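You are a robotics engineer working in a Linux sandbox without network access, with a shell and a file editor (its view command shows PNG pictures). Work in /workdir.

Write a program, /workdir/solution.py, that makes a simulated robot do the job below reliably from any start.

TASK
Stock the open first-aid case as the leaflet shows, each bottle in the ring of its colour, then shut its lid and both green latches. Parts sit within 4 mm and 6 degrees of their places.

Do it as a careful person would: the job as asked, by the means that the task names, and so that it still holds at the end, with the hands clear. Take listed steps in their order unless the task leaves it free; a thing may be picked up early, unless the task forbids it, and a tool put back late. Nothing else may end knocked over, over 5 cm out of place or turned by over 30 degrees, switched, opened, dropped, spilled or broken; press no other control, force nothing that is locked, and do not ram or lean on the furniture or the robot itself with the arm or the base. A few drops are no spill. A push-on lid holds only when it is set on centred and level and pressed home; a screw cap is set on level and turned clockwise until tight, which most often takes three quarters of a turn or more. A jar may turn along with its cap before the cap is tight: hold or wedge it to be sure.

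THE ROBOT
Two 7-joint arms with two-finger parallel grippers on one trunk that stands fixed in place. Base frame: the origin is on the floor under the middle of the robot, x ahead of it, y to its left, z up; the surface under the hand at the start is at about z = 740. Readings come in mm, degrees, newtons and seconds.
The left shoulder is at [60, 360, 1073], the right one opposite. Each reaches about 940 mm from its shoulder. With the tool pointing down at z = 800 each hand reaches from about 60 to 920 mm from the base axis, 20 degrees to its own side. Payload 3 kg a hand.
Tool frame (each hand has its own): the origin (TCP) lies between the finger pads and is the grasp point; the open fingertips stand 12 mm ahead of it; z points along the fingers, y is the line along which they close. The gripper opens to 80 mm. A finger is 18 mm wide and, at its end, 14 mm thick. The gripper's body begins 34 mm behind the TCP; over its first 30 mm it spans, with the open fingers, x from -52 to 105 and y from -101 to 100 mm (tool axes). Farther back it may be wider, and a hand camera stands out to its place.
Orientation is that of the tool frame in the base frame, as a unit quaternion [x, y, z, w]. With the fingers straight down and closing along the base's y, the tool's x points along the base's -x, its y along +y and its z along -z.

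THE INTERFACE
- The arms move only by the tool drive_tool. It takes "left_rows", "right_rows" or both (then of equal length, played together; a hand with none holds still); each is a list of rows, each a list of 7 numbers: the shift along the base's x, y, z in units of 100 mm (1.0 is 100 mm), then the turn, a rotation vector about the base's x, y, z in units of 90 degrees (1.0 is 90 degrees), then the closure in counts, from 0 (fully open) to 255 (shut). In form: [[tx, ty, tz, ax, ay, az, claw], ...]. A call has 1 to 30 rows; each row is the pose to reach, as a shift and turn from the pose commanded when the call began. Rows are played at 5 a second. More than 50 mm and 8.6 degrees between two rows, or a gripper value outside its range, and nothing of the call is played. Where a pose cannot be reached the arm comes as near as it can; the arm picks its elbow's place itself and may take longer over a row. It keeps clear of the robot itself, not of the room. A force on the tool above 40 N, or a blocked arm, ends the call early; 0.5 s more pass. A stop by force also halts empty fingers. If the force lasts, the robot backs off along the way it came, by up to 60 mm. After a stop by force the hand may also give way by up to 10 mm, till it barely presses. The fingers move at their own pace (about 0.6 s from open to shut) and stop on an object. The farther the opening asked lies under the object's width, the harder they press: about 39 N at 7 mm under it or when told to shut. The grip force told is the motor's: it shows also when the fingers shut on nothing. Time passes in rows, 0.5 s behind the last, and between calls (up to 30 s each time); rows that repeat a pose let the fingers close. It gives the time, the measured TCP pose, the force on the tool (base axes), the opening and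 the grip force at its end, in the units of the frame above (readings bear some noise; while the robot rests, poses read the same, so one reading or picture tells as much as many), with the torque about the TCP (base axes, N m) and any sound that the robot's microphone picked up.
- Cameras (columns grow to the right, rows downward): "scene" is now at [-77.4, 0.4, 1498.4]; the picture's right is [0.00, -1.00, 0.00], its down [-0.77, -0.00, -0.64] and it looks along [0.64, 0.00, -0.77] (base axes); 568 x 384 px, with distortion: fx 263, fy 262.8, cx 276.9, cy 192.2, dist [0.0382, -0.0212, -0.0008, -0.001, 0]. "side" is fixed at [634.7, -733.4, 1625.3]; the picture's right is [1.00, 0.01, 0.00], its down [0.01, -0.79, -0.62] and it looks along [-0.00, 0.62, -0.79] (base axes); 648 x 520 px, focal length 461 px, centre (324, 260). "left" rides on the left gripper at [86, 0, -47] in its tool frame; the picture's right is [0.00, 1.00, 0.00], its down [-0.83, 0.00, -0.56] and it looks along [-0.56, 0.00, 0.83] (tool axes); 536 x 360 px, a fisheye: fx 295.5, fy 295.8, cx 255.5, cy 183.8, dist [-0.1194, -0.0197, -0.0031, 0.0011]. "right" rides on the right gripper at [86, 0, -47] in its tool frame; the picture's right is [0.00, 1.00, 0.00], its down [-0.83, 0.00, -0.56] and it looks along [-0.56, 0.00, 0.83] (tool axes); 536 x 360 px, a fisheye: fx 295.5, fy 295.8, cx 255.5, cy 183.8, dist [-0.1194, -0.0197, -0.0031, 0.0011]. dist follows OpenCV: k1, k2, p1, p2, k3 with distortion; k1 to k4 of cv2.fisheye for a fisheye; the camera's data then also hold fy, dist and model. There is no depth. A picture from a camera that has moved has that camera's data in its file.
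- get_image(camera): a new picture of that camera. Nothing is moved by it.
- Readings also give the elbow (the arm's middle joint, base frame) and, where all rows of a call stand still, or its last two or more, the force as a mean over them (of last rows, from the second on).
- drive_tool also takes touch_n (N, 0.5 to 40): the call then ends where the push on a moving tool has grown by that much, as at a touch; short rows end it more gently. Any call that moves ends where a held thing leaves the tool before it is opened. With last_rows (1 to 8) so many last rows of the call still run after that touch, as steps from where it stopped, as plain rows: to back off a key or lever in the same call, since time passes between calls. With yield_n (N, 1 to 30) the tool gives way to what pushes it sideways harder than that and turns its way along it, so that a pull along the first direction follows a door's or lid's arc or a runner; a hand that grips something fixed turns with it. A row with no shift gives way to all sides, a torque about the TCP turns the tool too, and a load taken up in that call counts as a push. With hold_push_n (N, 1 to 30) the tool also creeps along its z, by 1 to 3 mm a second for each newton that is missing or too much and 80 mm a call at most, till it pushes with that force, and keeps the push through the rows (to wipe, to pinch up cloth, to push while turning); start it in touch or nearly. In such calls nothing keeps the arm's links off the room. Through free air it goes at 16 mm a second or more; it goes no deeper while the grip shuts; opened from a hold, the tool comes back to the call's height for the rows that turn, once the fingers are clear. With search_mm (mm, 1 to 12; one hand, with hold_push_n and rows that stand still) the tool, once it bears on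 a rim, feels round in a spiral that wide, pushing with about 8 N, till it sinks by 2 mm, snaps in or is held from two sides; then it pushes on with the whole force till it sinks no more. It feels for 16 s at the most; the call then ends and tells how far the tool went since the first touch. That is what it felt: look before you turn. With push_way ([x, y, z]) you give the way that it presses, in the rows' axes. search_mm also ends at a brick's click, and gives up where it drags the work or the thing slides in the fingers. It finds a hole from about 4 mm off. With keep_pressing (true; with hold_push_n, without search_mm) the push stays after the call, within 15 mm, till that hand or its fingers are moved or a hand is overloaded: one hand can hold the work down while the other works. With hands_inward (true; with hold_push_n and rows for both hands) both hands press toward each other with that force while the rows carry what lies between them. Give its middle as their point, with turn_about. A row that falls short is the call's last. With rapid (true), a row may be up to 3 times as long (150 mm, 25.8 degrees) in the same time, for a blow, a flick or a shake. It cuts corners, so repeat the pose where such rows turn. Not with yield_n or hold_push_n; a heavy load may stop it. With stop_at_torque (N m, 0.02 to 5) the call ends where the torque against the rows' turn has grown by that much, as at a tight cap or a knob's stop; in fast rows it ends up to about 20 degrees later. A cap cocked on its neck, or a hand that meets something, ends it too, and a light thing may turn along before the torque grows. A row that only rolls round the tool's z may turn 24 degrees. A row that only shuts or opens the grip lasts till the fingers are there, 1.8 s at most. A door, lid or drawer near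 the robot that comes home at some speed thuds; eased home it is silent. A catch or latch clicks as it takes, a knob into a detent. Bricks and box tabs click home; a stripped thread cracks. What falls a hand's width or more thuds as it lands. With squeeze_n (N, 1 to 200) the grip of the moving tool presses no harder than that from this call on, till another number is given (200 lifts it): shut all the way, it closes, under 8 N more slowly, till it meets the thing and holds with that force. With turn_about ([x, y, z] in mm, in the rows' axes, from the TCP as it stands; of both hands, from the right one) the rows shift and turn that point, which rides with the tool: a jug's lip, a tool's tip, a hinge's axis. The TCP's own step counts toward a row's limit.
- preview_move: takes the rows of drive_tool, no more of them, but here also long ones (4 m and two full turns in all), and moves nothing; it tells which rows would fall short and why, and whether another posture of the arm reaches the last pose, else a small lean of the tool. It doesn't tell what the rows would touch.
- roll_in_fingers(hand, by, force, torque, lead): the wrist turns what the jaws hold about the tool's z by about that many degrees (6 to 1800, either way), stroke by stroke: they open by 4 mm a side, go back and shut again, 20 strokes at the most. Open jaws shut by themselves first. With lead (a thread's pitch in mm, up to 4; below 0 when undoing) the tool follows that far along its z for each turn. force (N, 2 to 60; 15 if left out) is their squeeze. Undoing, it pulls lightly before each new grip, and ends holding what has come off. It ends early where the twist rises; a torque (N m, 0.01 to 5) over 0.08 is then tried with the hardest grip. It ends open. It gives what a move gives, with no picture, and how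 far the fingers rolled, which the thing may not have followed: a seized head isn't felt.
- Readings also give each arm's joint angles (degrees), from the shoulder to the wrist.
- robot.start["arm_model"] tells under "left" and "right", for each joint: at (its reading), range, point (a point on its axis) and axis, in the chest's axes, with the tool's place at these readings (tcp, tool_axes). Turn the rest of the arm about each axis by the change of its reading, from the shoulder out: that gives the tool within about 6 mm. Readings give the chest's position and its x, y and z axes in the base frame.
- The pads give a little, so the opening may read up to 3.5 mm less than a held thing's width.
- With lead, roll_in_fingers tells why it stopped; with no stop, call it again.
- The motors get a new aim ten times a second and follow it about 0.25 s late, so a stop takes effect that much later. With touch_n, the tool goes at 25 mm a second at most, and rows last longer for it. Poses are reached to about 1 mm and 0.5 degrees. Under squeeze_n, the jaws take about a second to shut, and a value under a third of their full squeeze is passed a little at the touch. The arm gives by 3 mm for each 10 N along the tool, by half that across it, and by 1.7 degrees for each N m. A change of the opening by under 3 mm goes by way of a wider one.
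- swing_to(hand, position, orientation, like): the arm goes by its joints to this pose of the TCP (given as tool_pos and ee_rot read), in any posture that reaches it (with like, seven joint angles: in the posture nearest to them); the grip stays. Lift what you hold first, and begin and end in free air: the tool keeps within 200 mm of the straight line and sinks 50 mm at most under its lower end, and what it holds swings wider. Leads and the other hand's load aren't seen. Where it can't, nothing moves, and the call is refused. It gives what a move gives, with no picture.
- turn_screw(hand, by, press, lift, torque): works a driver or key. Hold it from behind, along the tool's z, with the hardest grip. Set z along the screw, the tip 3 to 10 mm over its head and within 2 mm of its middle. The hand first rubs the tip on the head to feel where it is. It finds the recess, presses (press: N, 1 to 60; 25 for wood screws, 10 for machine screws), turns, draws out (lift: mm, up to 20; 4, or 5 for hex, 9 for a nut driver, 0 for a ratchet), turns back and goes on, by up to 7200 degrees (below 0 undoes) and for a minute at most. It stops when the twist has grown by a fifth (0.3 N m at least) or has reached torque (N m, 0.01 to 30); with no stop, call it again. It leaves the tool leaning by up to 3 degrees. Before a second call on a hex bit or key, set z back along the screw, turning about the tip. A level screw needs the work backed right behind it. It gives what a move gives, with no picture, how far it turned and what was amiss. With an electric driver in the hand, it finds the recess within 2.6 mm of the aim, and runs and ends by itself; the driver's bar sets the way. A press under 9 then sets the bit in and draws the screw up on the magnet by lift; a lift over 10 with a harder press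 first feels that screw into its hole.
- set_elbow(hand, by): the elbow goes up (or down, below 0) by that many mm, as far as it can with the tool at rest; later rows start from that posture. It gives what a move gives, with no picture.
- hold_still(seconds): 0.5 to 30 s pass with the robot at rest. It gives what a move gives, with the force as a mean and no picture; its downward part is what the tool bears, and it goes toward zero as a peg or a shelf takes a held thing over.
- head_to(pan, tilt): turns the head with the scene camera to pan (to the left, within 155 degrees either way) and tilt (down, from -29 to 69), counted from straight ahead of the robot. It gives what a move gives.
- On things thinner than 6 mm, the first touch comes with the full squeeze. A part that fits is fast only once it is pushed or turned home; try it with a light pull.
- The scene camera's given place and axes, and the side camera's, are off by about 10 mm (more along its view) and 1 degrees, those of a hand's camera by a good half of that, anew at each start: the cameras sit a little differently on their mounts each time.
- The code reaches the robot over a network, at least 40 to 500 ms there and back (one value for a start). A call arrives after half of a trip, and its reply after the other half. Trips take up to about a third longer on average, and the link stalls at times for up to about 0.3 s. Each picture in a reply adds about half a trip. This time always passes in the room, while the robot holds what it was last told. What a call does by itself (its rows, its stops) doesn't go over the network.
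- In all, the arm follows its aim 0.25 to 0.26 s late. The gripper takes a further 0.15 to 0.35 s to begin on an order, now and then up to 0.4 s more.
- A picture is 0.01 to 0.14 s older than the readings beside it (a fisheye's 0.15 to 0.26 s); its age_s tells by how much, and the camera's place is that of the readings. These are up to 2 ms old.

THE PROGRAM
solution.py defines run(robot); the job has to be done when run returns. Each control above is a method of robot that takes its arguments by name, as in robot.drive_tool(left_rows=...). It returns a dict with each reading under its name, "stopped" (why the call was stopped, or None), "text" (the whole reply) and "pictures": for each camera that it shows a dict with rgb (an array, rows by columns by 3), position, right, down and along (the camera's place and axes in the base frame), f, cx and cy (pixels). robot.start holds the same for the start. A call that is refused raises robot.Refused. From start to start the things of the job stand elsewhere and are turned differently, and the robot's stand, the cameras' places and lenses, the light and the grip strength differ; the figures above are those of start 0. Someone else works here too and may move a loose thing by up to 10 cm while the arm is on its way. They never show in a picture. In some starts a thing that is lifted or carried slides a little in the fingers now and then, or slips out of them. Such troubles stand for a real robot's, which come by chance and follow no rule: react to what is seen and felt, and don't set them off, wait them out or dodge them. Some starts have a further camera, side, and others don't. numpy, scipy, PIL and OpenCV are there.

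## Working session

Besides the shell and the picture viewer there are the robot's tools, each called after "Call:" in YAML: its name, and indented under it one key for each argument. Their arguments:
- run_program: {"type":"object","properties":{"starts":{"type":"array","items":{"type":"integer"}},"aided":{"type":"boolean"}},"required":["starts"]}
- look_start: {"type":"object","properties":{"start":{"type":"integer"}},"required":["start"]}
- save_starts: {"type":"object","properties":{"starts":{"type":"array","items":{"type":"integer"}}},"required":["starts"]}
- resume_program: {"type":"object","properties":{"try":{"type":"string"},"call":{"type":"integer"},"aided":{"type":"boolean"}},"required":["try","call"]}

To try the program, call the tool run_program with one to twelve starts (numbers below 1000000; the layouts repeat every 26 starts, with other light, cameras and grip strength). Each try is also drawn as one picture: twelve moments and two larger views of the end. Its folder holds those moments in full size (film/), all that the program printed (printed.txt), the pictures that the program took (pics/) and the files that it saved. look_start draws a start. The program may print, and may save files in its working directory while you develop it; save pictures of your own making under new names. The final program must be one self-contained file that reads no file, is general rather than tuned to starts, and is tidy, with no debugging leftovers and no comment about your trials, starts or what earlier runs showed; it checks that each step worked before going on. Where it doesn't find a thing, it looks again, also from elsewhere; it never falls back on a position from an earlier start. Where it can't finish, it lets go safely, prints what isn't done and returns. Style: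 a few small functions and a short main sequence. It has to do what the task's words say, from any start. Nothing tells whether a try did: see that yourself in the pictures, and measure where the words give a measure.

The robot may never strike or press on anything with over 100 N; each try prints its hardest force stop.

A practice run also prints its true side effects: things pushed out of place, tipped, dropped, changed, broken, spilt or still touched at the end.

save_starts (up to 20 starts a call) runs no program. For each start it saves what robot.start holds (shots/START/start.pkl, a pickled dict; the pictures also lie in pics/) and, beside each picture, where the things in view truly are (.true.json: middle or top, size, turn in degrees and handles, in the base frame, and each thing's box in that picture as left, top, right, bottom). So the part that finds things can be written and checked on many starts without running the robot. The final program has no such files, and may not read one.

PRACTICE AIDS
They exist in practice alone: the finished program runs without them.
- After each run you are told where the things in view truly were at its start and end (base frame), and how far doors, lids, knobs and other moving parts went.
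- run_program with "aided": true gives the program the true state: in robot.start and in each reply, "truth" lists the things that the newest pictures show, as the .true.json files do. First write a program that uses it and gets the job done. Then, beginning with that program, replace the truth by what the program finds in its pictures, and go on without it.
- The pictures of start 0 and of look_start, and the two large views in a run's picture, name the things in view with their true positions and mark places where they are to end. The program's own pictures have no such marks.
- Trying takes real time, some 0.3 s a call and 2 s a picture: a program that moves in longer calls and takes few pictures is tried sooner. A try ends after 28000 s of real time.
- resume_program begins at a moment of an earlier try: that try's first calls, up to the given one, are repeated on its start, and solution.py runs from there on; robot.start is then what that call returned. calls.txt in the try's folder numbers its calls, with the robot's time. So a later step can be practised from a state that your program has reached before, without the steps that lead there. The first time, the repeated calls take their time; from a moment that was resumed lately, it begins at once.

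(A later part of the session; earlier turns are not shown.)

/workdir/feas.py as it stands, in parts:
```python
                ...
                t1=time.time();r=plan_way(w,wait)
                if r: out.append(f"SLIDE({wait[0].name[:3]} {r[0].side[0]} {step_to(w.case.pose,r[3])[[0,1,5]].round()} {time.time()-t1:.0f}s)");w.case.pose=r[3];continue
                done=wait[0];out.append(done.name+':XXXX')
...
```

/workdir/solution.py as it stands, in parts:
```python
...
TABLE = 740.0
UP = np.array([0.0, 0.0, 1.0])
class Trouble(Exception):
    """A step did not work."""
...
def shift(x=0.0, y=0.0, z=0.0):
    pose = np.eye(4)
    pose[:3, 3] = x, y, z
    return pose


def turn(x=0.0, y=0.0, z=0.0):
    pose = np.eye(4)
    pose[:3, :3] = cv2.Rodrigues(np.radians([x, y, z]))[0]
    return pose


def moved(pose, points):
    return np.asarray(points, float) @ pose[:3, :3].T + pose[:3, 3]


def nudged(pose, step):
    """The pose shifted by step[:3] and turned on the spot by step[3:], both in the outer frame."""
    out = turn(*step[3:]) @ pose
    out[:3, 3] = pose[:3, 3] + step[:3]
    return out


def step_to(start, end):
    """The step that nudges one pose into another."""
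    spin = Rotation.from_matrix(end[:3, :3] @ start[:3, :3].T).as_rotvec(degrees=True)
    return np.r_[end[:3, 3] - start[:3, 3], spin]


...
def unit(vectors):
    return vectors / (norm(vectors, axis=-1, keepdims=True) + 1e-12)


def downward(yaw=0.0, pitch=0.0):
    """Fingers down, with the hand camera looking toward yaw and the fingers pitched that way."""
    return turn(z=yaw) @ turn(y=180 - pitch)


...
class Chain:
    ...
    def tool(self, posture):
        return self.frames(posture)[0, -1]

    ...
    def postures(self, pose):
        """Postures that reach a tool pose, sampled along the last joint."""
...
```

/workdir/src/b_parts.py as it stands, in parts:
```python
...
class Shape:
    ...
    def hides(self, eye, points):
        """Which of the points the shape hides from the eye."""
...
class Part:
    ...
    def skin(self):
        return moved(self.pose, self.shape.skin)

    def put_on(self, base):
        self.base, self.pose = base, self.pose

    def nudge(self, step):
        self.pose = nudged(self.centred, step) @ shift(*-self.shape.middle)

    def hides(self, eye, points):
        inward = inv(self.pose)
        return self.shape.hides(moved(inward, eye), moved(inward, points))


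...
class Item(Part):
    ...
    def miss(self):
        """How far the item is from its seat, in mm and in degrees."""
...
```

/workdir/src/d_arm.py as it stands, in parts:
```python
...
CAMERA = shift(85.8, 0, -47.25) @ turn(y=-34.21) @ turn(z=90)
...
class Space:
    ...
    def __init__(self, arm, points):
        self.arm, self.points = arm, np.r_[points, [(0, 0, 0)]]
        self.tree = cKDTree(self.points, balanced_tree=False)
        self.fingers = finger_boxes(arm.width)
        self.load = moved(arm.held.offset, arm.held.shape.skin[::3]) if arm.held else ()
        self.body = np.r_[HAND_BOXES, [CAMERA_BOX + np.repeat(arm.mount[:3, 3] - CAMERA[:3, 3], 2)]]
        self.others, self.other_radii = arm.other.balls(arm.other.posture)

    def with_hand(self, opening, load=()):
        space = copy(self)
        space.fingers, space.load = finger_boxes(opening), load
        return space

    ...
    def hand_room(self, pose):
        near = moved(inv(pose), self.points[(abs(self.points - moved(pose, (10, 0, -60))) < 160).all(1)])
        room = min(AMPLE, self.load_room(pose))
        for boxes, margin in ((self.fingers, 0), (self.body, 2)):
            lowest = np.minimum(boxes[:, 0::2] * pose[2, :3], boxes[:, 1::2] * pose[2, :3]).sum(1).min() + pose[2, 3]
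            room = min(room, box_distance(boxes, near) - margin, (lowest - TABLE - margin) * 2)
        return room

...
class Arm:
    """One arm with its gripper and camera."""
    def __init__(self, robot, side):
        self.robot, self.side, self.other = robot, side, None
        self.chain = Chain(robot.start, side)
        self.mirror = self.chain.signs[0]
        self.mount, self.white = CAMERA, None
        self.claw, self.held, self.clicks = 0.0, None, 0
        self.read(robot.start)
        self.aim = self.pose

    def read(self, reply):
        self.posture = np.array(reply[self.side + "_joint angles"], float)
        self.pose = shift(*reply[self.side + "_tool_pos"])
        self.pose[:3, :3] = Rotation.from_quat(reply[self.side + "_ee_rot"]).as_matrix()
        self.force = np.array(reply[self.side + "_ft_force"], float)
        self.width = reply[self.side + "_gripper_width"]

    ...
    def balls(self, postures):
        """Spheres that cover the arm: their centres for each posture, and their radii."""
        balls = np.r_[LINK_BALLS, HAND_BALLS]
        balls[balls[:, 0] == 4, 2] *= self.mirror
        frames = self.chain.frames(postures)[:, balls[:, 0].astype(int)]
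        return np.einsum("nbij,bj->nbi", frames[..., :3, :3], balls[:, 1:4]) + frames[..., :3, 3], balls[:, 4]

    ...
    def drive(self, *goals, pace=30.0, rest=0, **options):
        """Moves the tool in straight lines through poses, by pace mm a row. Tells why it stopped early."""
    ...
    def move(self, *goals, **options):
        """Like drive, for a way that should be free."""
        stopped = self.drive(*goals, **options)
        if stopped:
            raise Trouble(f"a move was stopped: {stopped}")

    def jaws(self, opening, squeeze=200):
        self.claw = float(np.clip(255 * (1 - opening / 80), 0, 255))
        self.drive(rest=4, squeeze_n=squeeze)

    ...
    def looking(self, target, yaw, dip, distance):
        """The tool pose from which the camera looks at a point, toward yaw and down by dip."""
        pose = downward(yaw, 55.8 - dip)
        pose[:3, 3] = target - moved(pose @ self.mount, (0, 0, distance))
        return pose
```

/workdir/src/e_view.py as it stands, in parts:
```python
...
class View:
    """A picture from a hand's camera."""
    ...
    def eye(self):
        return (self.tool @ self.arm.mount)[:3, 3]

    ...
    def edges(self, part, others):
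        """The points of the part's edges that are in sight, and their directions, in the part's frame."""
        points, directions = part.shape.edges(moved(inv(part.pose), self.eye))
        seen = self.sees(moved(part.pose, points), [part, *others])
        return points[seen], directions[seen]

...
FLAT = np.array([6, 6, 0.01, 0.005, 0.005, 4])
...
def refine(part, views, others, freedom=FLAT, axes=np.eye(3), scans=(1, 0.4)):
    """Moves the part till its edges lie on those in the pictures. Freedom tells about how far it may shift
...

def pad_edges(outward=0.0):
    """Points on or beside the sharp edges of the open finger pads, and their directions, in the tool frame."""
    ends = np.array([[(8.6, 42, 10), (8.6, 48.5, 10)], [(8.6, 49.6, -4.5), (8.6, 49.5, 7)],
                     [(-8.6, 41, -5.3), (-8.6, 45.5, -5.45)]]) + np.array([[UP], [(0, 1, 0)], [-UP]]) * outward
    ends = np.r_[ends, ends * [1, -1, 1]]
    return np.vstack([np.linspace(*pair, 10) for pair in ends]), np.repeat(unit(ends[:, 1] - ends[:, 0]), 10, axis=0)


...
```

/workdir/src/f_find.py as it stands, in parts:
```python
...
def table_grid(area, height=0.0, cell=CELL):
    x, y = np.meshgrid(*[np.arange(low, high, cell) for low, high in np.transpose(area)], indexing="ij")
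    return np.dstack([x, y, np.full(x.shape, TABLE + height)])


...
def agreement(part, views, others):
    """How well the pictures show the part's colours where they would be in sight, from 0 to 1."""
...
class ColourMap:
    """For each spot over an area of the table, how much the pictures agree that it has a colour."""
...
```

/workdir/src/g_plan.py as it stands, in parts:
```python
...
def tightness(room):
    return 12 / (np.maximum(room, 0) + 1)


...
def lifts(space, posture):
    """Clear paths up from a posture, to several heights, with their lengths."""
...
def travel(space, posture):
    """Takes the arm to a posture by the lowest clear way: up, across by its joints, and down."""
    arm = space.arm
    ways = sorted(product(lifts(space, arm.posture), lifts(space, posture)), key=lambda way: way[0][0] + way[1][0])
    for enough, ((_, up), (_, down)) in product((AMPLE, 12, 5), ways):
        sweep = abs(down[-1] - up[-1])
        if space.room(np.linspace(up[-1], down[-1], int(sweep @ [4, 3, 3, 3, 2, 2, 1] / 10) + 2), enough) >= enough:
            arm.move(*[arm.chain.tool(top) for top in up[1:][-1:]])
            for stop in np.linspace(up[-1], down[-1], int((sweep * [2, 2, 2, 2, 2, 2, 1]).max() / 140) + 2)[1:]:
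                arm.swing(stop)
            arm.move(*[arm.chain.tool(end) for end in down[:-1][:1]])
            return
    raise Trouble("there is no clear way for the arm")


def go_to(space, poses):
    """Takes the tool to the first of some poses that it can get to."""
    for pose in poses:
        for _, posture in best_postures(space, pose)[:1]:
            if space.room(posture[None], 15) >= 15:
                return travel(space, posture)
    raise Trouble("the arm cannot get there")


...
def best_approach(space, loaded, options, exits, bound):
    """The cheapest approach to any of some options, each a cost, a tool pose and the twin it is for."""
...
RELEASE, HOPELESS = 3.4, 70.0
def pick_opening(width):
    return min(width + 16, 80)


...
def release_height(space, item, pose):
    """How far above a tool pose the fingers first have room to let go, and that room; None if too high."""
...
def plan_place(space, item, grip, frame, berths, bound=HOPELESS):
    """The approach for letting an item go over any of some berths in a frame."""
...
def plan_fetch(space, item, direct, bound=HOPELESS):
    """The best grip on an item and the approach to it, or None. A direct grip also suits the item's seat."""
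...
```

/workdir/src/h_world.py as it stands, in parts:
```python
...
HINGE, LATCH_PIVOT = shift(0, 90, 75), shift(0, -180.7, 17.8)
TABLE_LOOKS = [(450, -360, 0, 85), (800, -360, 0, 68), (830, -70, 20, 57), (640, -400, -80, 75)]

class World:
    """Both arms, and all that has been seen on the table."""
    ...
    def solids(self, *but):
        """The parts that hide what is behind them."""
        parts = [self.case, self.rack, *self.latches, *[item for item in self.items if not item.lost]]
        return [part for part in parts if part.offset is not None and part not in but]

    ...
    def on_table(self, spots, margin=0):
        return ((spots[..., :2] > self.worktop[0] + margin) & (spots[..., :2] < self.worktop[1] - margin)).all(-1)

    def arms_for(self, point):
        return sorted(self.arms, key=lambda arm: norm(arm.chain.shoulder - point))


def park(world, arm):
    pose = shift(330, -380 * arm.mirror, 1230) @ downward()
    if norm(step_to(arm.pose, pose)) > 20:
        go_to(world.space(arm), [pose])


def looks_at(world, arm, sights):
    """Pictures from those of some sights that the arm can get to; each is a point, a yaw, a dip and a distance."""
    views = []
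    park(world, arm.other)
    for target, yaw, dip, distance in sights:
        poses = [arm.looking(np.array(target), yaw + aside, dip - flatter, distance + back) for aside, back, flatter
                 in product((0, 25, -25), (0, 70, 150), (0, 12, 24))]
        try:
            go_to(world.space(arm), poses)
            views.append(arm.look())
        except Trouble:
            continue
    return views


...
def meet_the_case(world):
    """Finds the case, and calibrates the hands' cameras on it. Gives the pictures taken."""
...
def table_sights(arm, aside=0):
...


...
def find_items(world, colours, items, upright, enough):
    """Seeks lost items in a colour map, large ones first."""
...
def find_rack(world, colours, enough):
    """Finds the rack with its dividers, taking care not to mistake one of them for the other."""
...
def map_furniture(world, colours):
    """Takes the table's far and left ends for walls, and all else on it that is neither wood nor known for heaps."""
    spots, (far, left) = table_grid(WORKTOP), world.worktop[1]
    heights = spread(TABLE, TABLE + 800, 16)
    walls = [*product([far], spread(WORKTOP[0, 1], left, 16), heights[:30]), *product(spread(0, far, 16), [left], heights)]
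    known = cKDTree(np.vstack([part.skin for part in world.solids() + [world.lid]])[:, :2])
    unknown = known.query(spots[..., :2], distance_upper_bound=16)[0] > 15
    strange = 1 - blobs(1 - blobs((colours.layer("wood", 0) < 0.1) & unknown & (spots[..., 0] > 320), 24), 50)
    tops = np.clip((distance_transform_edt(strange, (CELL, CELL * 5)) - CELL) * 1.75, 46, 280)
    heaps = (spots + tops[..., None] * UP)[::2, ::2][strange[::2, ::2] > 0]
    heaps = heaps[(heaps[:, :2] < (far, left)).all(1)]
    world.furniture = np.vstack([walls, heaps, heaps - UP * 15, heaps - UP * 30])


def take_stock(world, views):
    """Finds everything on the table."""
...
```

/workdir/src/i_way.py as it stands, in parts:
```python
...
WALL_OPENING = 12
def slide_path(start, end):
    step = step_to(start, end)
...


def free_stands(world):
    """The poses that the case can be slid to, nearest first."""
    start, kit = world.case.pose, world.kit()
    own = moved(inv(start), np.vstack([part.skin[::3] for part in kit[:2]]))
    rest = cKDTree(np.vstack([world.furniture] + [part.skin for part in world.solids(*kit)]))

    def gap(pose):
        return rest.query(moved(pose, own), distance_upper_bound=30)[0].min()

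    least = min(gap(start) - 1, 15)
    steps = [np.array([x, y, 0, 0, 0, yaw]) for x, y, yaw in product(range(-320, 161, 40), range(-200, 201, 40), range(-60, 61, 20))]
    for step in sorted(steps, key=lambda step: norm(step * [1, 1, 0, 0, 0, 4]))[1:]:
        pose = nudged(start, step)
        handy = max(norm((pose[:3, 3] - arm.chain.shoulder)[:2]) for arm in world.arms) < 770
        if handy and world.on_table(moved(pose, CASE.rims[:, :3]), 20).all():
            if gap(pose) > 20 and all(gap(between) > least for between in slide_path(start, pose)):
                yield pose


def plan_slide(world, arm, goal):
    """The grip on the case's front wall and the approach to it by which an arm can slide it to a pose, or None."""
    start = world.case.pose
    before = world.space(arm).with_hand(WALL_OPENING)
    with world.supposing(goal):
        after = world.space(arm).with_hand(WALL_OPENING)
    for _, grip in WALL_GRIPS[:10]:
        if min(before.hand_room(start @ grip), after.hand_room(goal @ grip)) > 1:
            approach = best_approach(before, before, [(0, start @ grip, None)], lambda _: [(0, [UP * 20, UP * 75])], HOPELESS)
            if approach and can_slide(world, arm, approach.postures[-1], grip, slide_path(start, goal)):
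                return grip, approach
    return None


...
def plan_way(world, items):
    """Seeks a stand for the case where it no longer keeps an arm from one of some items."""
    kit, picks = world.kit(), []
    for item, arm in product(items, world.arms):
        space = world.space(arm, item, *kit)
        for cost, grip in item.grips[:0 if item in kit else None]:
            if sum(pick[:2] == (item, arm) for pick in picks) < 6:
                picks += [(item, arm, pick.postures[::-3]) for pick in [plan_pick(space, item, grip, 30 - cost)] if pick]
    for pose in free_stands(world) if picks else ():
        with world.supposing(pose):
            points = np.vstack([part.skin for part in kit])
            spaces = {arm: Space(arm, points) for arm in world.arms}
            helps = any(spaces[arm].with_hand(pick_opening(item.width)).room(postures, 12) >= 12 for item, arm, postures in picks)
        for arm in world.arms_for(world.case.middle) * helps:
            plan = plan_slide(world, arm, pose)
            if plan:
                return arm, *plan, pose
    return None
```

View /workdir/v/a.png

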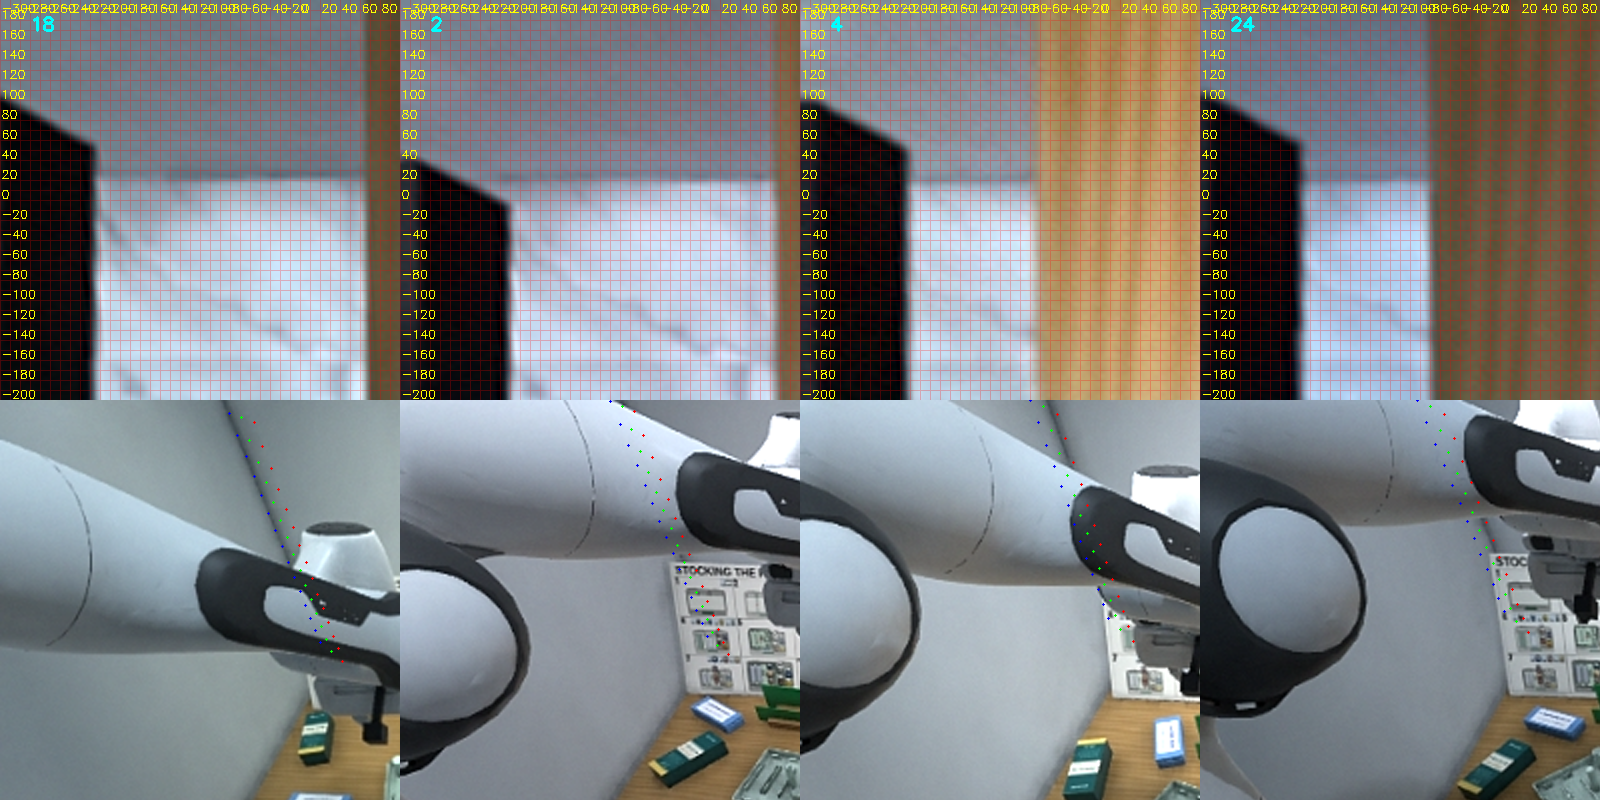

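```bash
cd /workdir && python - <<'EOF'
p='src/h_world.py';s=open(p).read()
s=s.replace("table_grid(WORKTOP), world.worktop[1]\n","table_grid(WORKTOP), world.worktop[1] + WALL_GAP\n")
s=s.replace("    heaps = heaps[(heaps[:, :2] < (far, left)).all(1)]\n","    heaps = heaps[(heaps[:, :2] < world.worktop[1] - 8).all(1)]\n")
s=s.replace("TABLE_LOOKS = ","WALL_GAP = 16\nTABLE_LOOKS = ")
open(p,'w').write(s)
p='src/e_view.py';s=open(p).read()
s=s.replace('''def pad_edges(''','''def track(part, views, others, freedom=FLAT, axes=np.eye(3)):
    """Like refine, for a part that most likely is still where it was."""
    first, fits = part.pose, []
    for bonus, scans in ((0.04, ()), (0, (1, 0.4))):
        part.pose = first
        fits.append((refine(part, views, others, freedom, axes, scans), bonus, part.pose))
    share, _, part.pose = max(fits, key=lambda fit: fit[0] + fit[1])
    return share


def pad_edges(''')
open(p,'w').write(s)
p='src/i_way.py';s=open(p).read()
a=s.index('def free_stands');b=s.index('def plan_slide')
s=s[:a]+'''def case_stands(world, fixed):
    """The poses that the case can be slid to, nearest first, each with the loose items that are in the way.
    Those with none come first."""
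    start, kit = world.case.pose, world.kit()
    own = cKDTree(moved(inv(start), np.vstack([world.case.skin, world.lid.skin])))
    loose = [item for item in world.solids(*kit, *fixed) if isinstance(item, Item)]
    groups = [np.vstack([world.furniture] + [part.skin[::5] for part in world.solids(*kit, *loose)])] + [item.skin[::5] for item in loose]
    points, firsts = np.vstack(groups), np.cumsum([0] + [len(group) for group in groups[:-1]])

    def gaps(pose):
        return np.minimum.reduceat(own.query(moved(inv(pose), points), distance_upper_bound=25)[0], firsts)

    least, crowded = np.minimum(gaps(start) - 1, 15), []
    steps = [np.array([x, y, 0, 0, 0, yaw]) for x, y, yaw in product(range(-320, 161, 40), range(-200, 201, 40), range(-60, 61, 20))]
    for step in sorted(steps, key=lambda step: norm(step * [1, 1, 0, 0, 0, 4]))[1:]:
        pose = nudged(start, step)
        handy = max(norm((pose[:3, 3] - arm.chain.shoulder)[:2]) for arm in world.arms) < 770
        if handy and world.on_table(moved(pose, CASE.rims[:, :3]), 20).all() and gaps(pose)[0] > 15:
            hit = np.any([gaps(between) < least for between in slide_path(start, pose)], axis=0)
            if not hit.any():
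                yield pose, []
            elif not hit[0]:
                crowded.append((pose, [item for item, is_hit in zip(loose, hit[1:]) if is_hit]))
    yield from sorted(crowded, key=lambda stand: sum(norm(item.shape.size) for item in stand[1]))


'''+s[b:]
s=s.replace('''    for pose in free_stands(world) if picks else ():''','''    for pose, in_the_way in case_stands(world, items) if picks else ():''')
s=s.replace("return arm, *plan, pose","return in_the_way, pose, arm, *plan")
s=s.replace('''one of some items."""''','''one of some items. Gives the items that
    are in the way, the stand, and the arm, grip and approach for sliding it there; or None."""''')
open(p,'w').write(s)
s=open('feas.py').read()
s=s.replace('''{r[0].side[0]} {step_to(w.case.pose,r[3])[[0,1,5]].round()} {time.time()-t1:.0f}s)");w.case.pose=r[3]''','''{[i.name for i in r[0]]} {r[2].side[0]} {step_to(w.case.pose,r[1])[[0,1,5]].round()} {time.time()-t1:.0f}s)");w.case.pose=r[1]''')
open('feas.py','w').write(s)
EOF
cat > src/j_handle.py <<'EOF'
# ---------------------------------------------------------------- handling one item

IN_HAND = np.array([5, 0.5, 5, 0.7, 6, 1])
STEADY = np.array([0.5, 0.3, 0.05, 0.2, 0.2, 0.3])
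LOOSE = np.array([5, 5, 5, 5, 5, 4.0])


def flat_freedom(part):
    upright = part.round and abs(part.pose[2, 2]) > 0.5
    return FLAT * [1, 1, 1, 1, 1, 0.001 if upright else 1]


def spot(world, part, views, enough=0.2):
    """Measures anew a part that rests on something. Tells whether it is still about where it was."""
    before, others = part.pose, world.solids(part)
    score = track(part, views, others, flat_freedom(part)) * agreement(part, views, others)
    log("spot", part, views, score, step_to(before, part.pose))
    if score < enough:
        part.pose = before
    return score >= enough


def in_sight(world, part, view):
    """Whether a picture should show a good deal of a part."""
    return len(view.edges(part, world.solids(part) + [world.lid])[0]) > 0.15 * len(part.shape.rims)


def watch_table(world, view, *but):
    """Marks as lost the items on the table that a picture should show and doesn't."""
    for item in world.items:
        if not item.lost and item.base is None and item not in but and norm(view.eye - item.middle) < 350:
            if in_sight(world, item, view):
                score = agreement(item, [view], world.solids(item) + [world.lid])
                if score < 0.3:
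                    log("watch", item, [view], score)
                item.lost = score < 0.08


def watch_hosts(world, item, views):
    """Measures anew what an item is to go into."""
    for host in dict.fromkeys([world.case, item.host]):
        if any(in_sight(world, host, view) for view in views) and not spot(world, host, views):
            world.case.lost = True
            raise Trouble(f"the {host.name} is not where it was")


def watch_load(world, arm, views):
    """Measures how the held item sits in the fingers; it may have slid."""
    item, others, axes = arm.held, world.solids(arm.held), arm.pose[:3, :3]
    before = item.pose
    steady = refine(item, views, others, STEADY, axes, ()), item.pose
    share = track(item, views, others, IN_HAND, axes)
    log("load", item, views, steady[0], step_to(inv(arm.pose) @ before, inv(arm.pose) @ steady[1]), share, step_to(inv(arm.pose) @ before, item.offset))
    if share < steady[0] + 0.12:
        item.pose = steady[1]


def holds(arm, item):
    return abs(arm.width + 1 - item.width) < min(4, item.width * 0.6)


def come_to(world, arm, part, grip, approach):
    """Brings the tool to a grip on a part, looking at the part on the way in."""
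    travel(world.space(arm), approach.postures[0])
    planned = part.centred
    for step in approach.shifts:
        arm.move(shift(*step) @ part.pose @ grip, pace=5, rest=1, touch_n=5)
        view = arm.look()
        part.lost = not spot(world, part, [view])
        watch_table(world, view, part)
        if part.lost or norm(step_to(planned, part.centred)) > 7:
            raise Trouble(f"the {part.name} is not where it was")
    arm.move(part.pose @ grip, pace=3, rest=2, touch_n=4)


def pick_up(world, arm, item, grip, approach):
    arm.jaws(pick_opening(item.width))
    come_to(world, arm, item, approach.twin @ grip, approach)
    arm.jaws(0)
    log("grip", item, [], arm.width, step_to(arm.pose, arm.aim))
    if not holds(arm, item):
        arm.jaws(pick_opening(item.width))
        item.lost = True
        raise Trouble(f"the fingers missed the {item.name}")
    arm.held, item.base, item.offset = item, arm, inv(grip)
    first, *rest = [shift(*step) @ arm.aim for step in approach.shifts[::-1]]
    arm.move(first, pace=4)
    arm.move(*rest, pace=10)


def entry_height(space, item, goal):
    """How far above a pose an item that is lowered first comes close to anything."""
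    near = space.points[space.tree.query_ball_point(moved(goal, item.shape.middle), norm(item.shape.size) / 2 + 70)]
    return next((height for height in range(90, 0, -2)
                 if item.shape.distance(moved(inv(shift(z=height) @ goal), near)).min() < 2.5), 0)


PROBES = [(0, 0), (0, 0)] + [turn(z=yaw)[:2, 0] * far for far, by in ((0.9, 90), (1.8, 60)) for yaw in range(0, 360, by)]


def second_opinion(world, arm):
    """A picture of what an arm holds, taken by the other arm; none if that finds no place for it."""
    item, helper = arm.held, arm.other
    toward = np.degrees(np.arctan2(*(item.middle - helper.chain.shoulder)[1::-1]))
    poses = [helper.looking(item.middle, toward + aside, dip, distance)
             for distance, dip, aside in product((280, 340, 400), (45, 35), (0, -25, 25, -50, 50))]
    clear = [pose for pose in poses if not world.lid.hides((pose @ helper.mount)[:3, 3], item.middle[None])[0]]
    try:
        go_to(world.space(helper), clear + poses)
    except Trouble:
        return []
    return [helper.look()]


def insert(world, arm, berth):
    """Lowers the held item into its host. Where it meets a rim, it is lifted and tried again a little aside."""
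    item = arm.held

    def over(height, aside=(0, 0)):
        return shift(*aside, height) @ item.host.pose @ berth @ inv(item.offset)

    def measure(views):
        watch_load(world, arm, views)
        watch_hosts(world, item, views)

    measure([arm.look()])
    entry = entry_height(world.space(arm), item, item.host.pose @ berth)
    for attempt, aside in enumerate(PROBES):
        release = release_height(world.space(arm), item, over(0))
        if not release:
            raise Trouble(f"the fingers have no room to let the {item.name} go")
        arm.move(over(max(entry, release[0]) + 4, aside), pace=5, rest=2, touch_n=8)
        measure([arm.look()] + (second_opinion(world, arm) if attempt else []))
        arm.move(over(max(entry, release[0]) + 1, aside), pace=1, rest=3)
        log("over", item, [], step_to(arm.pose, arm.aim))
        stopped = arm.drive(over(release[0] + 0.3, aside), pace=2, rest=1, touch_n=4 + attempt / 2)
        left = (arm.pose - over(release[0]))[2, 3]
        log("down", item, [], attempt, entry, release[0], left, arm.force, stopped and stopped[:30])
        if not holds(arm, item):
            raise Trouble(f"the {item.name} has slipped out")
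        if left < 1.5:
            return
        arm.move(shift(z=6) @ arm.pose, pace=2)
    raise Trouble(f"the {item.name} does not go in")


def let_go(world, arm):
    """Opens the fingers as far as there is room, and lifts them clear."""
    item, space = arm.held, world.space(arm)
    item.put_on(None)
    arm.held = None
    arm.jaws(item.width + next((more for more in (14, 8) if space.with_hand(item.width + more).hand_room(arm.pose) > 1.5), RELEASE))
    arm.move(shift(z=30) @ arm.aim, pace=4)


def inspect(world, item, views):
    """Measures an item that should rest in its host. It is lost if it is not about there."""
    others, before = world.solids(item), item.pose
    level = track(item, views, others, flat_freedom(item)), item.pose
    share = track(item, views, others, LOOSE)
    log("insp", item, views, level[0], step_to(inv(item.host.pose) @ before, inv(item.host.pose) @ level[1])[[0, 1, 5]], share, item.miss(), agreement(item, views, others))
    if share < level[0] + 0.15:
        share, item.pose = level
    item.lost = share * agreement(item, views, others) < 0.12


def put_in(world, arm, approach):
    """Takes the held item to its seat, and looks at how it sits there."""
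    item = arm.held
    travel(world.space(arm), approach.postures[0])
    insert(world, arm, approach.twin)
    let_go(world, arm)
    item.base, item.offset = item.host, approach.twin
    views = [arm.look()]
    arm.move(shift(z=45) @ arm.aim, pace=12)
    inspect(world, item, views + [arm.look()])


def spare_spots(world, arm, item, taken):
    """Free spots on the table well within an arm's reach, the roomiest and nearest first."""
    spots = table_grid([(280, -480), (800, 480)], cell=25).reshape(-1, 3)
    radius = norm(item.shape.size) / 2
    things = np.vstack([world.space(arm, item).points[::3], *taken])
    rooms = cKDTree(things[:, :2]).query(spots[:, :2])[0] - radius
    reaches = norm((spots - arm.chain.shoulder)[:, :2], axis=1)
    costs = norm(spots - item.middle, axis=1) / 8 - np.minimum(rooms, 60)
    fit = (rooms > 5) & (reaches > 330) & (reaches < 700) & world.on_table(spots, radius + 40)
    return spots[fit][np.argsort(costs[fit])]


def set_aside(world, arm, taken=()):
    """Sets the held item down on a free spot of the table, off some points that are taken."""
    item, space = arm.held, world.space(arm)
    for place in spare_spots(world, arm, item, taken)[:12]:
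        frame, grip = shift(*place), inv(item.offset)
        rolls = sorted(item.twins, key=lambda twin: abs((item.lies[0] @ twin @ grip)[2, 1]) + (item.lies[0] @ twin @ grip)[2, 2])
        approach = plan_place(space, item, grip, frame, [twin @ item.lies[0] @ rolls[0] for twin in ROUND])
        if approach:
            travel(space, approach.postures[0])
            watch_load(world, arm, [arm.look()])
            pose = frame @ approach.twin @ inv(item.offset)
            arm.move(shift(z=12) @ pose, pace=12)
            arm.drive(shift(z=-1) @ pose, pace=1.5, touch_n=3)
            let_go(world, arm)
            item.pose = frame @ approach.twin
            return
    raise Trouble(f"there is no free spot for the {item.name}")


def slide_case(world, goal, arm, grip, approach):
    """Pinches the case's front wall and slides it over the table."""
    arm.jaws(WALL_OPENING)
    come_to(world, arm, world.case, grip, approach)
    arm.jaws(0)
    world.case.put_on(arm)
    stopped = arm.drive(*[pose @ grip for pose in slide_path(world.case.pose, goal)], pace=5, rest=2, touch_n=25)
    world.case.put_on(None)
    log("slid", world.case, [], arm.force, arm.width, stopped)
    arm.jaws(WALL_OPENING)
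    arm.move(shift(z=90) @ arm.aim, pace=8)
    world.case.lost = not spot(world, world.case, [arm.look()])


def drag(world, arm, item, step):
    """Presses the shut fingertips on a pack and draws it along by a step. Tells whether there was a way to."""
    def shifted(pose):
        return nudged(item.centred, step) @ inv(item.centred) @ pose

    space = world.space(arm, item).with_hand(0)
    grips = [shift(z=item.shape.size[2] + 15) @ twin @ downward() for twin in ROUND]
    rooms = [min(space.hand_room(item.pose @ grip), space.hand_room(shifted(item.pose @ grip))) for grip in grips]
    options = [(tightness(room), item.pose @ grip, grip) for room, grip in zip(rooms, grips) if room > 3.5]
    approach = best_approach(space, space, options, lambda _: [(0, [UP * 60])], HOPELESS)
    if approach:
        arm.jaws(0)
        come_to(world, arm, item, approach.twin, approach)
        arm.drive(shift(z=-6) @ arm.aim, pace=0.7, touch_n=3)
        stopped = arm.drive(shifted(shift(z=-2) @ arm.pose), pace=max(norm(step) / 15, 1), rest=2)
        log("drag", item, [], step, arm.force, stopped)
        item.nudge(step)
        arm.move(shift(z=50) @ arm.aim, pace=8)
        item.lost = not spot(world, item, [arm.look()])
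    return bool(approach)


EOF
cat > src/k_stock.py <<'EOF'
# ---------------------------------------------------------------- stocking the case

def seek(world, items, attempt):
    """Looks for lost items: first where they last were, then all over the table and from other sides."""
    for item in [item for item in items if item.offset is not None]:
        middle = np.r_[item.middle[:2], TABLE]
        arm = world.arms_for(middle)[0]
        toward = np.degrees(np.arctan2(*(middle - arm.chain.shoulder)[1::-1])) + 20 * (attempt % 3)
        views = looks_at(world, arm, [(middle, toward + aside, dip, 360) for aside, dip in ((-60, 65), (0, 80), (60, 65))])
        find_items(world, ColourMap(views, middle[:2] + [[-200], [200]], [world.case]), [item], False, 0.25)
        log("seek", item, views, item.lost, item.middle - middle)
    if any(item.lost for item in items):
        views = [view for arm in world.arms for view in looks_at(world, arm, table_sights(arm, (40, -40, 0)[attempt % 3]))]
        colours = ColourMap(views, WORKTOP, [world.case, world.lid])
        if world.rack.offset is None:
            find_rack(world, colours, 0.25)
        find_items(world, colours, [item for item in items if item.lost], False, 0.15)


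def fetch(world, items, direct):
    """Picks up the first of some items that there is a way to. Tells whether there was one."""
    for rank, item in product((0, 1), items):
        arm = world.arms_for(item.middle)[rank]
        plan = plan_fetch(world.space(arm, item), item, direct, 45)
        if plan:
            log("plan", item, [], arm.side, direct, plan[1].cost, plan[0][:3, 3])
            park(world, arm.other)
            pick_up(world, arm, item, *plan)
            return True
    return False


def make_way(world, items):
    """Slides the case out of the way to one of some items, or sets aside a thing that keeps it from that."""
    plan = plan_way(world, items)
    if plan:
        in_the_way, goal, arm, *rest = plan
        log("way", items[0], [], [item.name for item in in_the_way], step_to(world.case.pose, goal))
        if not in_the_way:
            park(world, arm.other)
            slide_case(world, goal, arm, *rest)
        elif fetch(world, in_the_way, False):
            own = moved(inv(world.case.pose), np.vstack([world.case.skin, world.lid.skin])[::20])
            set_aside(world, world.carrier(), [moved(pose, own) for pose in slide_path(world.case.pose, goal)])
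    return bool(plan)


def shove(world, items):
    """Draws a pack that lies in the case onto its seat, or one on the table toward the case."""
    for item, rank in product([item for item in items if item.shape in (CARTON, WIPES)], (0, 1)):
        if item.base is None:
            step = np.r_[unit((world.case.middle - item.middle)[:2]) * 45, 0, 0, 0, 0]
        else:
            step = min((step_to(item.pose, item.host.pose @ item.seat @ twin) for twin in item.twins), key=norm) * [1, 1, 0, 0, 0, 1]
        arm = world.arms_for(item.middle)[rank]
        park(world, arm.other)
        if drag(world, arm, item, step):
            return True
    return False


def advance(world, waiting, attempt):
    """Does the next thing that brings some waiting items nearer to their seats."""
    arm = world.carrier()
    lost = [item for item in world.items if item.lost]
    if arm:
        park(world, arm.other)
        item = arm.held
        approach = item in waiting and plan_place(world.space(arm), item, inv(item.offset), item.host.pose, item.berths)
        put_in(world, arm, approach) if approach else set_aside(world, arm)
    elif lost:
        seek(world, lost, attempt)
    elif not (shove(world, [item for item in waiting if item.base]) or fetch(world, waiting, True) or fetch(world, waiting, False)
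              or shove(world, waiting) or make_way(world, waiting)):
        raise Trouble("there is no way to get at the " + waiting[0].name)


def regroup(world):
    """After trouble: notes what has left the fingers, and lifts the hands a little."""
    for arm in world.arms:
        if arm.held and not holds(arm, arm.held):
            arm.held.put_on(None)
            arm.held.lost, arm.held = True, None
        ways = lifts(world.space(arm), arm.posture)
        if arm.pose[2, 3] < TABLE + 200:
            arm.drive(arm.chain.tool(ways[1][1][-1]) if ways[1:] else shift(z=25) @ arm.pose, pace=5, touch_n=10)


def stock(world):
    """Works through the leaflet."""
    for attempt in range(70):
        waiting = next(filter(None, ([item for item in step if not item.seated] for step in world.steps)), None)
        if not waiting:
            return
        try:
            advance(world, waiting, attempt)
        except Trouble as trouble:
            log("TROUBLE", waiting[0], [], str(trouble))
            regroup(world)
    raise Trouble("too many attempts have failed")


def run(robot):
    world = World(robot)
    log("world", world, [])
    take_stock(world, meet_the_case(world))
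    log("stock", world.case, [], [item.name for item in world.items if item.lost], world.lid_angle)
    stock(world)
    for arm in world.arms:
        park(world, arm)
EOF
python - <<'EOF'
p='/workdir/src/h_world.py';s=open(p).read()
s=s.replace('''    def arms_for(self''','''    def carrier(self):
        """The arm that holds something, if one does."""
        return next((arm for arm in self.arms if arm.held), None)

    def arms_for(self''')
s=s.replace('''    pose = shift(330, -380 * arm.mirror, 1230) @ downward()
    if norm(step_to(arm.pose, pose)) > 20:
        go_to(world.space(arm), [pose])
''','''    if abs(arm.posture - arm.parked).max() > 10:
        travel(world.space(arm), arm.parked)
''')
s=s.replace('''    views = []
    park(world, arm.other)
''','''    views = []
    park(world, arm.other)
    if arm.claw and not arm.held:
        arm.jaws(80)
''')
open(p,'w').write(s)
p='/workdir/src/d_arm.py';s=open(p).read()
s=s.replace('''        self.others, self.other_radii = arm.other.balls(arm.other.posture)
''','''        self.others, self.other_radii = arm.other.balls(arm.other.parked)

    def as_it_stands(self):
        """The same with the other arm where it is now, rather than parked."""
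        space = copy(self)
        space.others = self.arm.other.balls(self.arm.other.posture)[0]
        return space
''')
s=s.replace('''        self.mount, self.white = CAMERA, None
''','''        self.parked = min(self.chain.postures(shift(330, -380 * self.mirror, 1230) @ downward()), key=self.awkwardness)
        self.mount, self.white = CAMERA, None
''')
open(p,'w').write(s)
p='/workdir/src/g_plan.py';s=open(p).read()
s=s.replace('''    arm = space.arm
    ways =''','''    arm, space = space.arm, space.as_it_stands()
    ways =''')
s=s.replace('''get to."""
    for pose in poses:''','''get to."""
    space = space.as_it_stands()
    for pose in poses:''')
open(p,'w').write(s)
EOF
cat > z_dev.py <<'EOF'


import pickle,time,traceback
np.set_printoptions(suppress=True,precision=1,linewidth=200)
DEV=dict(rec=[],t=0,truth={},bad=0,lines=[])
def fmt(a):
    if isinstance(a,np.ndarray): return '['+' '.join(f'{x:.1f}' for x in a)+']'
    return f'{a:.2f}' if isinstance(a,(float,np.floating)) else str(a)
def log(tag,part,views,*a):
    if tag=='world': DEV['w']=part;return
    w=DEV['w'];e=''
    if DEV['truth'] and tag in('spot','insp','over','down','load') and part.offset is not None:
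        ws=part.name.split();c=[t for t in DEV['truth'] if all(x in t['name'] for x in ws)]
        m=moved(part.pose,(0,2.5,40)) if part.name=='case' else part.middle
        if c and tag not in('over','down'): e=' err'+fmt(min((m-t['centre'] for t in c),key=norm))
    line=f"{DEV['t']:.0f}s #{len(DEV['rec'])} {tag} {part.name} "+' '.join(map(fmt,a))+e;DEV['lines'].append(line)
    parts=[w.case,w.rack,w.lid,*w.latches,*w.items]
    DEV['rec'].append(dict(line=line,tag=tag,idx=parts.index(part) if part in parts else None,views=[v.meta for v in views],poses=[None if p.offset is None else p.pose for p in parts] if w.case.offset is not None else None,
        lost=[p.lost for p in parts],bases=[parts.index(p.base) if p.base in parts else getattr(p.base,'side',None) for p in parts],arms=[(x.posture,x.pose,x.width,x.mount,x.white) for x in w.arms],truth=DEV['truth'],lid=(w.lid_angle,w.latch_angles)))
    if tag.isupper(): print(line[:150])
    if tag in('TROUBLE','seek'):
        DEV['bad']+=1
        if DEV['bad']>MAXBAD: raise RuntimeError('dev stop')
MAXBAD=7
_note=Arm.note
def note(self,reply):
    DEV['t']=reply['time_s']
    for l in reply['text'].splitlines():
        if l.startswith('heard'): DEV['lines'].append(f"{DEV['t']:.0f}s {l}")
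    if reply['stopped']: DEV['lines'].append(f"{DEV['t']:.0f}s stopped: {reply['stopped']} w={reply[self.side+'_gripper_width']} at {reply[self.side+'_tool_pos']}")
    return _note(self,reply)
Arm.note=note
def look(self):
    self.note(self.robot.hold_still(seconds=0.5));r=self.robot.get_image(camera=self.side);DEV['truth']=r.get('truth') or {}
    p=r['pictures'][self.side];view=View(p,self);view.meta=dict(pic=p,side=self.side,pose=self.pose,width=self.width);self.pose=view.tool
    DEV.setdefault('views',[]).append(view.meta);return view
Arm.look=look
_run=run
def run(robot):
    t0=time.time();c0=time.process_time()
    try: _run(robot)
    except Exception: print(traceback.format_exc()[-700:])
    w=DEV['w'];print('END',round(DEV['t']),'real',round(time.time()-t0),'cpu',round(time.process_time()-c0),'open:',[i.name for i in w.items if not i.seated][:3])
    open('log.txt','w').write('\n'.join(DEV['lines'])+'\n');pickle.dump(dict(rec=DEV['rec'],views=DEV.get('views'),furniture=w.furniture,worktop=w.worktop,start={k:v for k,v in robot.start.items() if k!='pictures'}),open('rec.pkl','wb'))
EOF
cat > mk.sh <<'EOF'
cd /workdir; cat src/*.py z_dev.py > solution.py; python -c "import ast;ast.parse(open('solution.py').read())"; python -m pyflakes solution.py 2>/dev/null | head
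EOF
sh mk.sh; df -h /workdir | tail -1
```

```text
/dev/vda        252G  2.5G   79G   4% /
```

Call:
run_program:
  starts: [0,1]
  aided: true

```text
start 0: the program ran to its end; ended at 1765 s after 1119 calls; force stops 0; side effects: none; picture: runs/015_start0/film.png
truly, at the start (base frame, mm): first-aid case middle [509.0, 0.0, 780.0], turned 138.0 degrees; low divider middle [721.0, 187.0, 767.0], turned -92.0 degrees; tall divider middle [771.0, 186.0, 780.0], turned -92.0 degrees; chest syrup carton middle [387.0, 412.0, 760.0], turned 52.0 degrees; blue wipes pack middle [632.0, 489.0, 754.0], turned -157.0 degrees; spirit bottle middle [651.0, -289.0, 798.0], turned 60.0 degrees; lotion bottle middle [634.0, -381.0, 789.0], turned -168.0 degrees; saline bottle middle [688.0, -203.0, 788.0], turned 80.0 degrees; iodine bottle middle [900.0, -403.0, 784.0], turned -116.0 degrees; bottle carrier middle [791.0, -221.0, 784.0], turned 178.0 degrees; sleeved gauze bandage middle [490.0, -244.0, 754.0], turned -157.0 degrees; sleeved gauze bandage middle [568.0, -275.0, 754.0], turned 176.0 degrees; pink strapping roll middle [794.0, -404.0, 752.0], turned -74.0 degrees; pink strapping roll middle [724.0, -452.0, 752.0], turned -52.0 degrees; blue strapping roll middle [430.0, -505.0, 752.0], turned 118.0 degrees; blue strapping roll middle [340.0, -251.0, 752.0], turned 149.0 degrees
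truly, at the end (base frame, mm): first-aid case middle [514.0, -3.0, 780.0], turned 137.0 degrees; low divider middle [553.0, -37.0, 765.0], turned -133.0 degrees; tall divider middle [491.0, 22.0, 778.0], turned -133.0 degrees; chest syrup carton middle [581.0, -61.0, 764.0], turned -43.0 degrees; blue wipes pack middle [380.0, 443.0, 754.0], turned 180.0 degrees; spirit bottle middle [651.0, -289.0, 798.0], turned 60.0 degrees; lotion bottle middle [634.0, -381.0, 789.0], turned -168.0 degrees; saline bottle middle [688.0, -203.0, 788.0], turned 80.0 degrees; iodine bottle middle [900.0, -403.0, 784.0], turned -116.0 degrees; bottle carrier middle [452.0, 57.0, 788.0], turned 137.0 degrees; sleeved gauze bandage middle [490.0, -244.0, 754.0], turned -157.0 degrees; sleeved gauze bandage middle [568.0, -275.0, 754.0], turned 176.0 degrees; pink strapping roll middle [794.0, -404.0, 752.0], turned -74.0 degrees; pink strapping roll middle [724.0, -452.0, 752.0], turned -52.0 degrees; blue strapping roll middle [430.0, -505.0, 752.0], turned 118.0 degrees; blue strapping roll middle [340.0, -251.0, 752.0], turned 149.0 degrees
442s #87 TROUBLE wipes pack the bottle carrier does not go in
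588s #136 TROUBLE wipes pack the bottle carrier does not go in
Traceback (most recent call last):
  File "solution.py", line 1780, in run
    try: _run(robot)
         ~~~~^^^^^^^
  File "solution.py", line 1737, in run
    stock(world)
    ~~~~~^^^^^^^
  File "solution.py", line 1729, in stock
    raise Trouble("too many attempts have failed")
<run_path>.Trouble: too many attempts have failed

END 1765 real 1118 cpu 218 open: ['wipes pack', 'iodine bottle', 'saline bottle']

start 1: the program ran to its end; ended at 1461 s after 883 calls; force stops 0; side effects: fa iodine is still touched; picture: runs/015_start1/film.png
truly, at the start (base frame, mm): first-aid case middle [397.0, -54.0, 780.0], turned 39.0 degrees; low divider middle [725.0, 216.0, 767.0], turned -113.0 degrees; tall divider middle [771.0, 196.0, 780.0], turned -113.0 degrees; chest syrup carton middle [566.0, 400.0, 760.0], turned -48.0 degrees; blue wipes pack middle [757.0, 421.0, 754.0], turned -155.0 degrees; spirit bottle middle [589.0, -485.0, 798.0], turned -5.0 degrees; lotion bottle middle [808.0, -380.0, 789.0], turned -135.0 degrees; saline bottle middle [653.0, -472.0, 788.0], turned -24.0 degrees; iodine bottle middle [951.0, -351.0, 784.0], turned -142.0 degrees; bottle carrier middle [861.0, -40.0, 784.0], turned -25.0 degrees; sleeved gauze bandage middle [505.0, -306.0, 754.0], turned 167.0 degrees; sleeved gauze bandage middle [595.0, -326.0, 754.0], turned 176.0 degrees; pink strapping roll middle [658.0, -361.0, 752.0], turned -124.0 degrees; pink strapping roll middle [505.0, -413.0, 752.0], turned 23.0 degrees; blue strapping roll middle [361.0, -264.0, 752.0], turned 59.0 degrees; blue strapping roll middle [341.0, -395.0, 752.0], turned 1.0 degrees
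truly, at the end (base frame, mm): first-aid case middle [454.0, -7.0, 780.0], turned 48.0 degrees; low divider middle [421.0, -47.0, 765.0], turned 138.0 degrees; tall divider middle [479.0, 17.0, 778.0], turned -42.0 degrees; chest syrup carton middle [393.0, -79.0, 764.0], turned -133.0 degrees; blue wipes pack middle [448.0, -18.0, 758.0], turned 47.0 degrees; spirit bottle middle [589.0, -485.0, 798.0], turned -5.0 degrees; lotion bottle middle [808.0, -380.0, 789.0], turned -135.0 degrees; saline bottle middle [653.0, -472.0, 788.0], turned -24.0 degrees; iodine bottle middle [516.0, 20.0, 908.0], turned 83.0 degrees; bottle carrier middle [515.0, 57.0, 788.0], turned 48.0 degrees; sleeved gauze bandage middle [505.0, -306.0, 754.0], turned 167.0 degrees; sleeved gauze bandage middle [595.0, -326.0, 754.0], turned 176.0 degrees; pink strapping roll middle [658.0, -361.0, 752.0], turned -124.0 degrees; pink strapping roll middle [505.0, -413.0, 752.0], turned 23.0 degrees; blue strapping roll middle [361.0, -264.0, 752.0], turned 59.0 degrees; blue strapping roll middle [341.0, -395.0, 752.0], turned 1.0 degrees
659s #124 TROUBLE iodine bottle the iodine bottle does not go in
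858s #187 TROUBLE iodine bottle the iodine bottle does not go in
1053s #250 TROUBLE iodine bottle the iodine bottle does not go in
1241s #313 TROUBLE iodine bottle the iodine bottle does not go in
1253s #317 TROUBLE iodine bottle the fingers have no room to let the iodine bottle go
1447s #380 TROUBLE iodine bottle the iodine bottle does not go in
1460s #384 TROUBLE iodine bottle the fingers have no room to let the iodine bottle go
fingers have no room to let the {item.name} go")
<run_path>.Trouble: the fingers have no room to let the iodine bottle go

During handling of the above exception, another exception occurred:

Traceback (most recent call last):
  File "solution.py", line 1780, in run
    try: _run(robot)
         ~~~~^^^^^^^
  File "solution.py", line 1737, in run
    stock(world)
    ~~~~~^^^^^^^
  File "solution.py", line 1727, in stock
    log("TROUBLE", waiting[0], [], str(trouble))
    ~~~^^^^^^^^^^^^^^^^^^^^^^^^^^^^^^^^^^^^^^^^^
  File "solution.py", line 1762, in log
    if DEV['bad']>MAXBAD: raise RuntimeError('dev stop')
                          ^^^^^^^^^^^^^^^^^^^^^^^^^^^^^^
RuntimeError: dev stop

END 1460 real 1046 cpu 120 open: ['iodine bottle', 'saline bottle', 'lotion bottle']
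```

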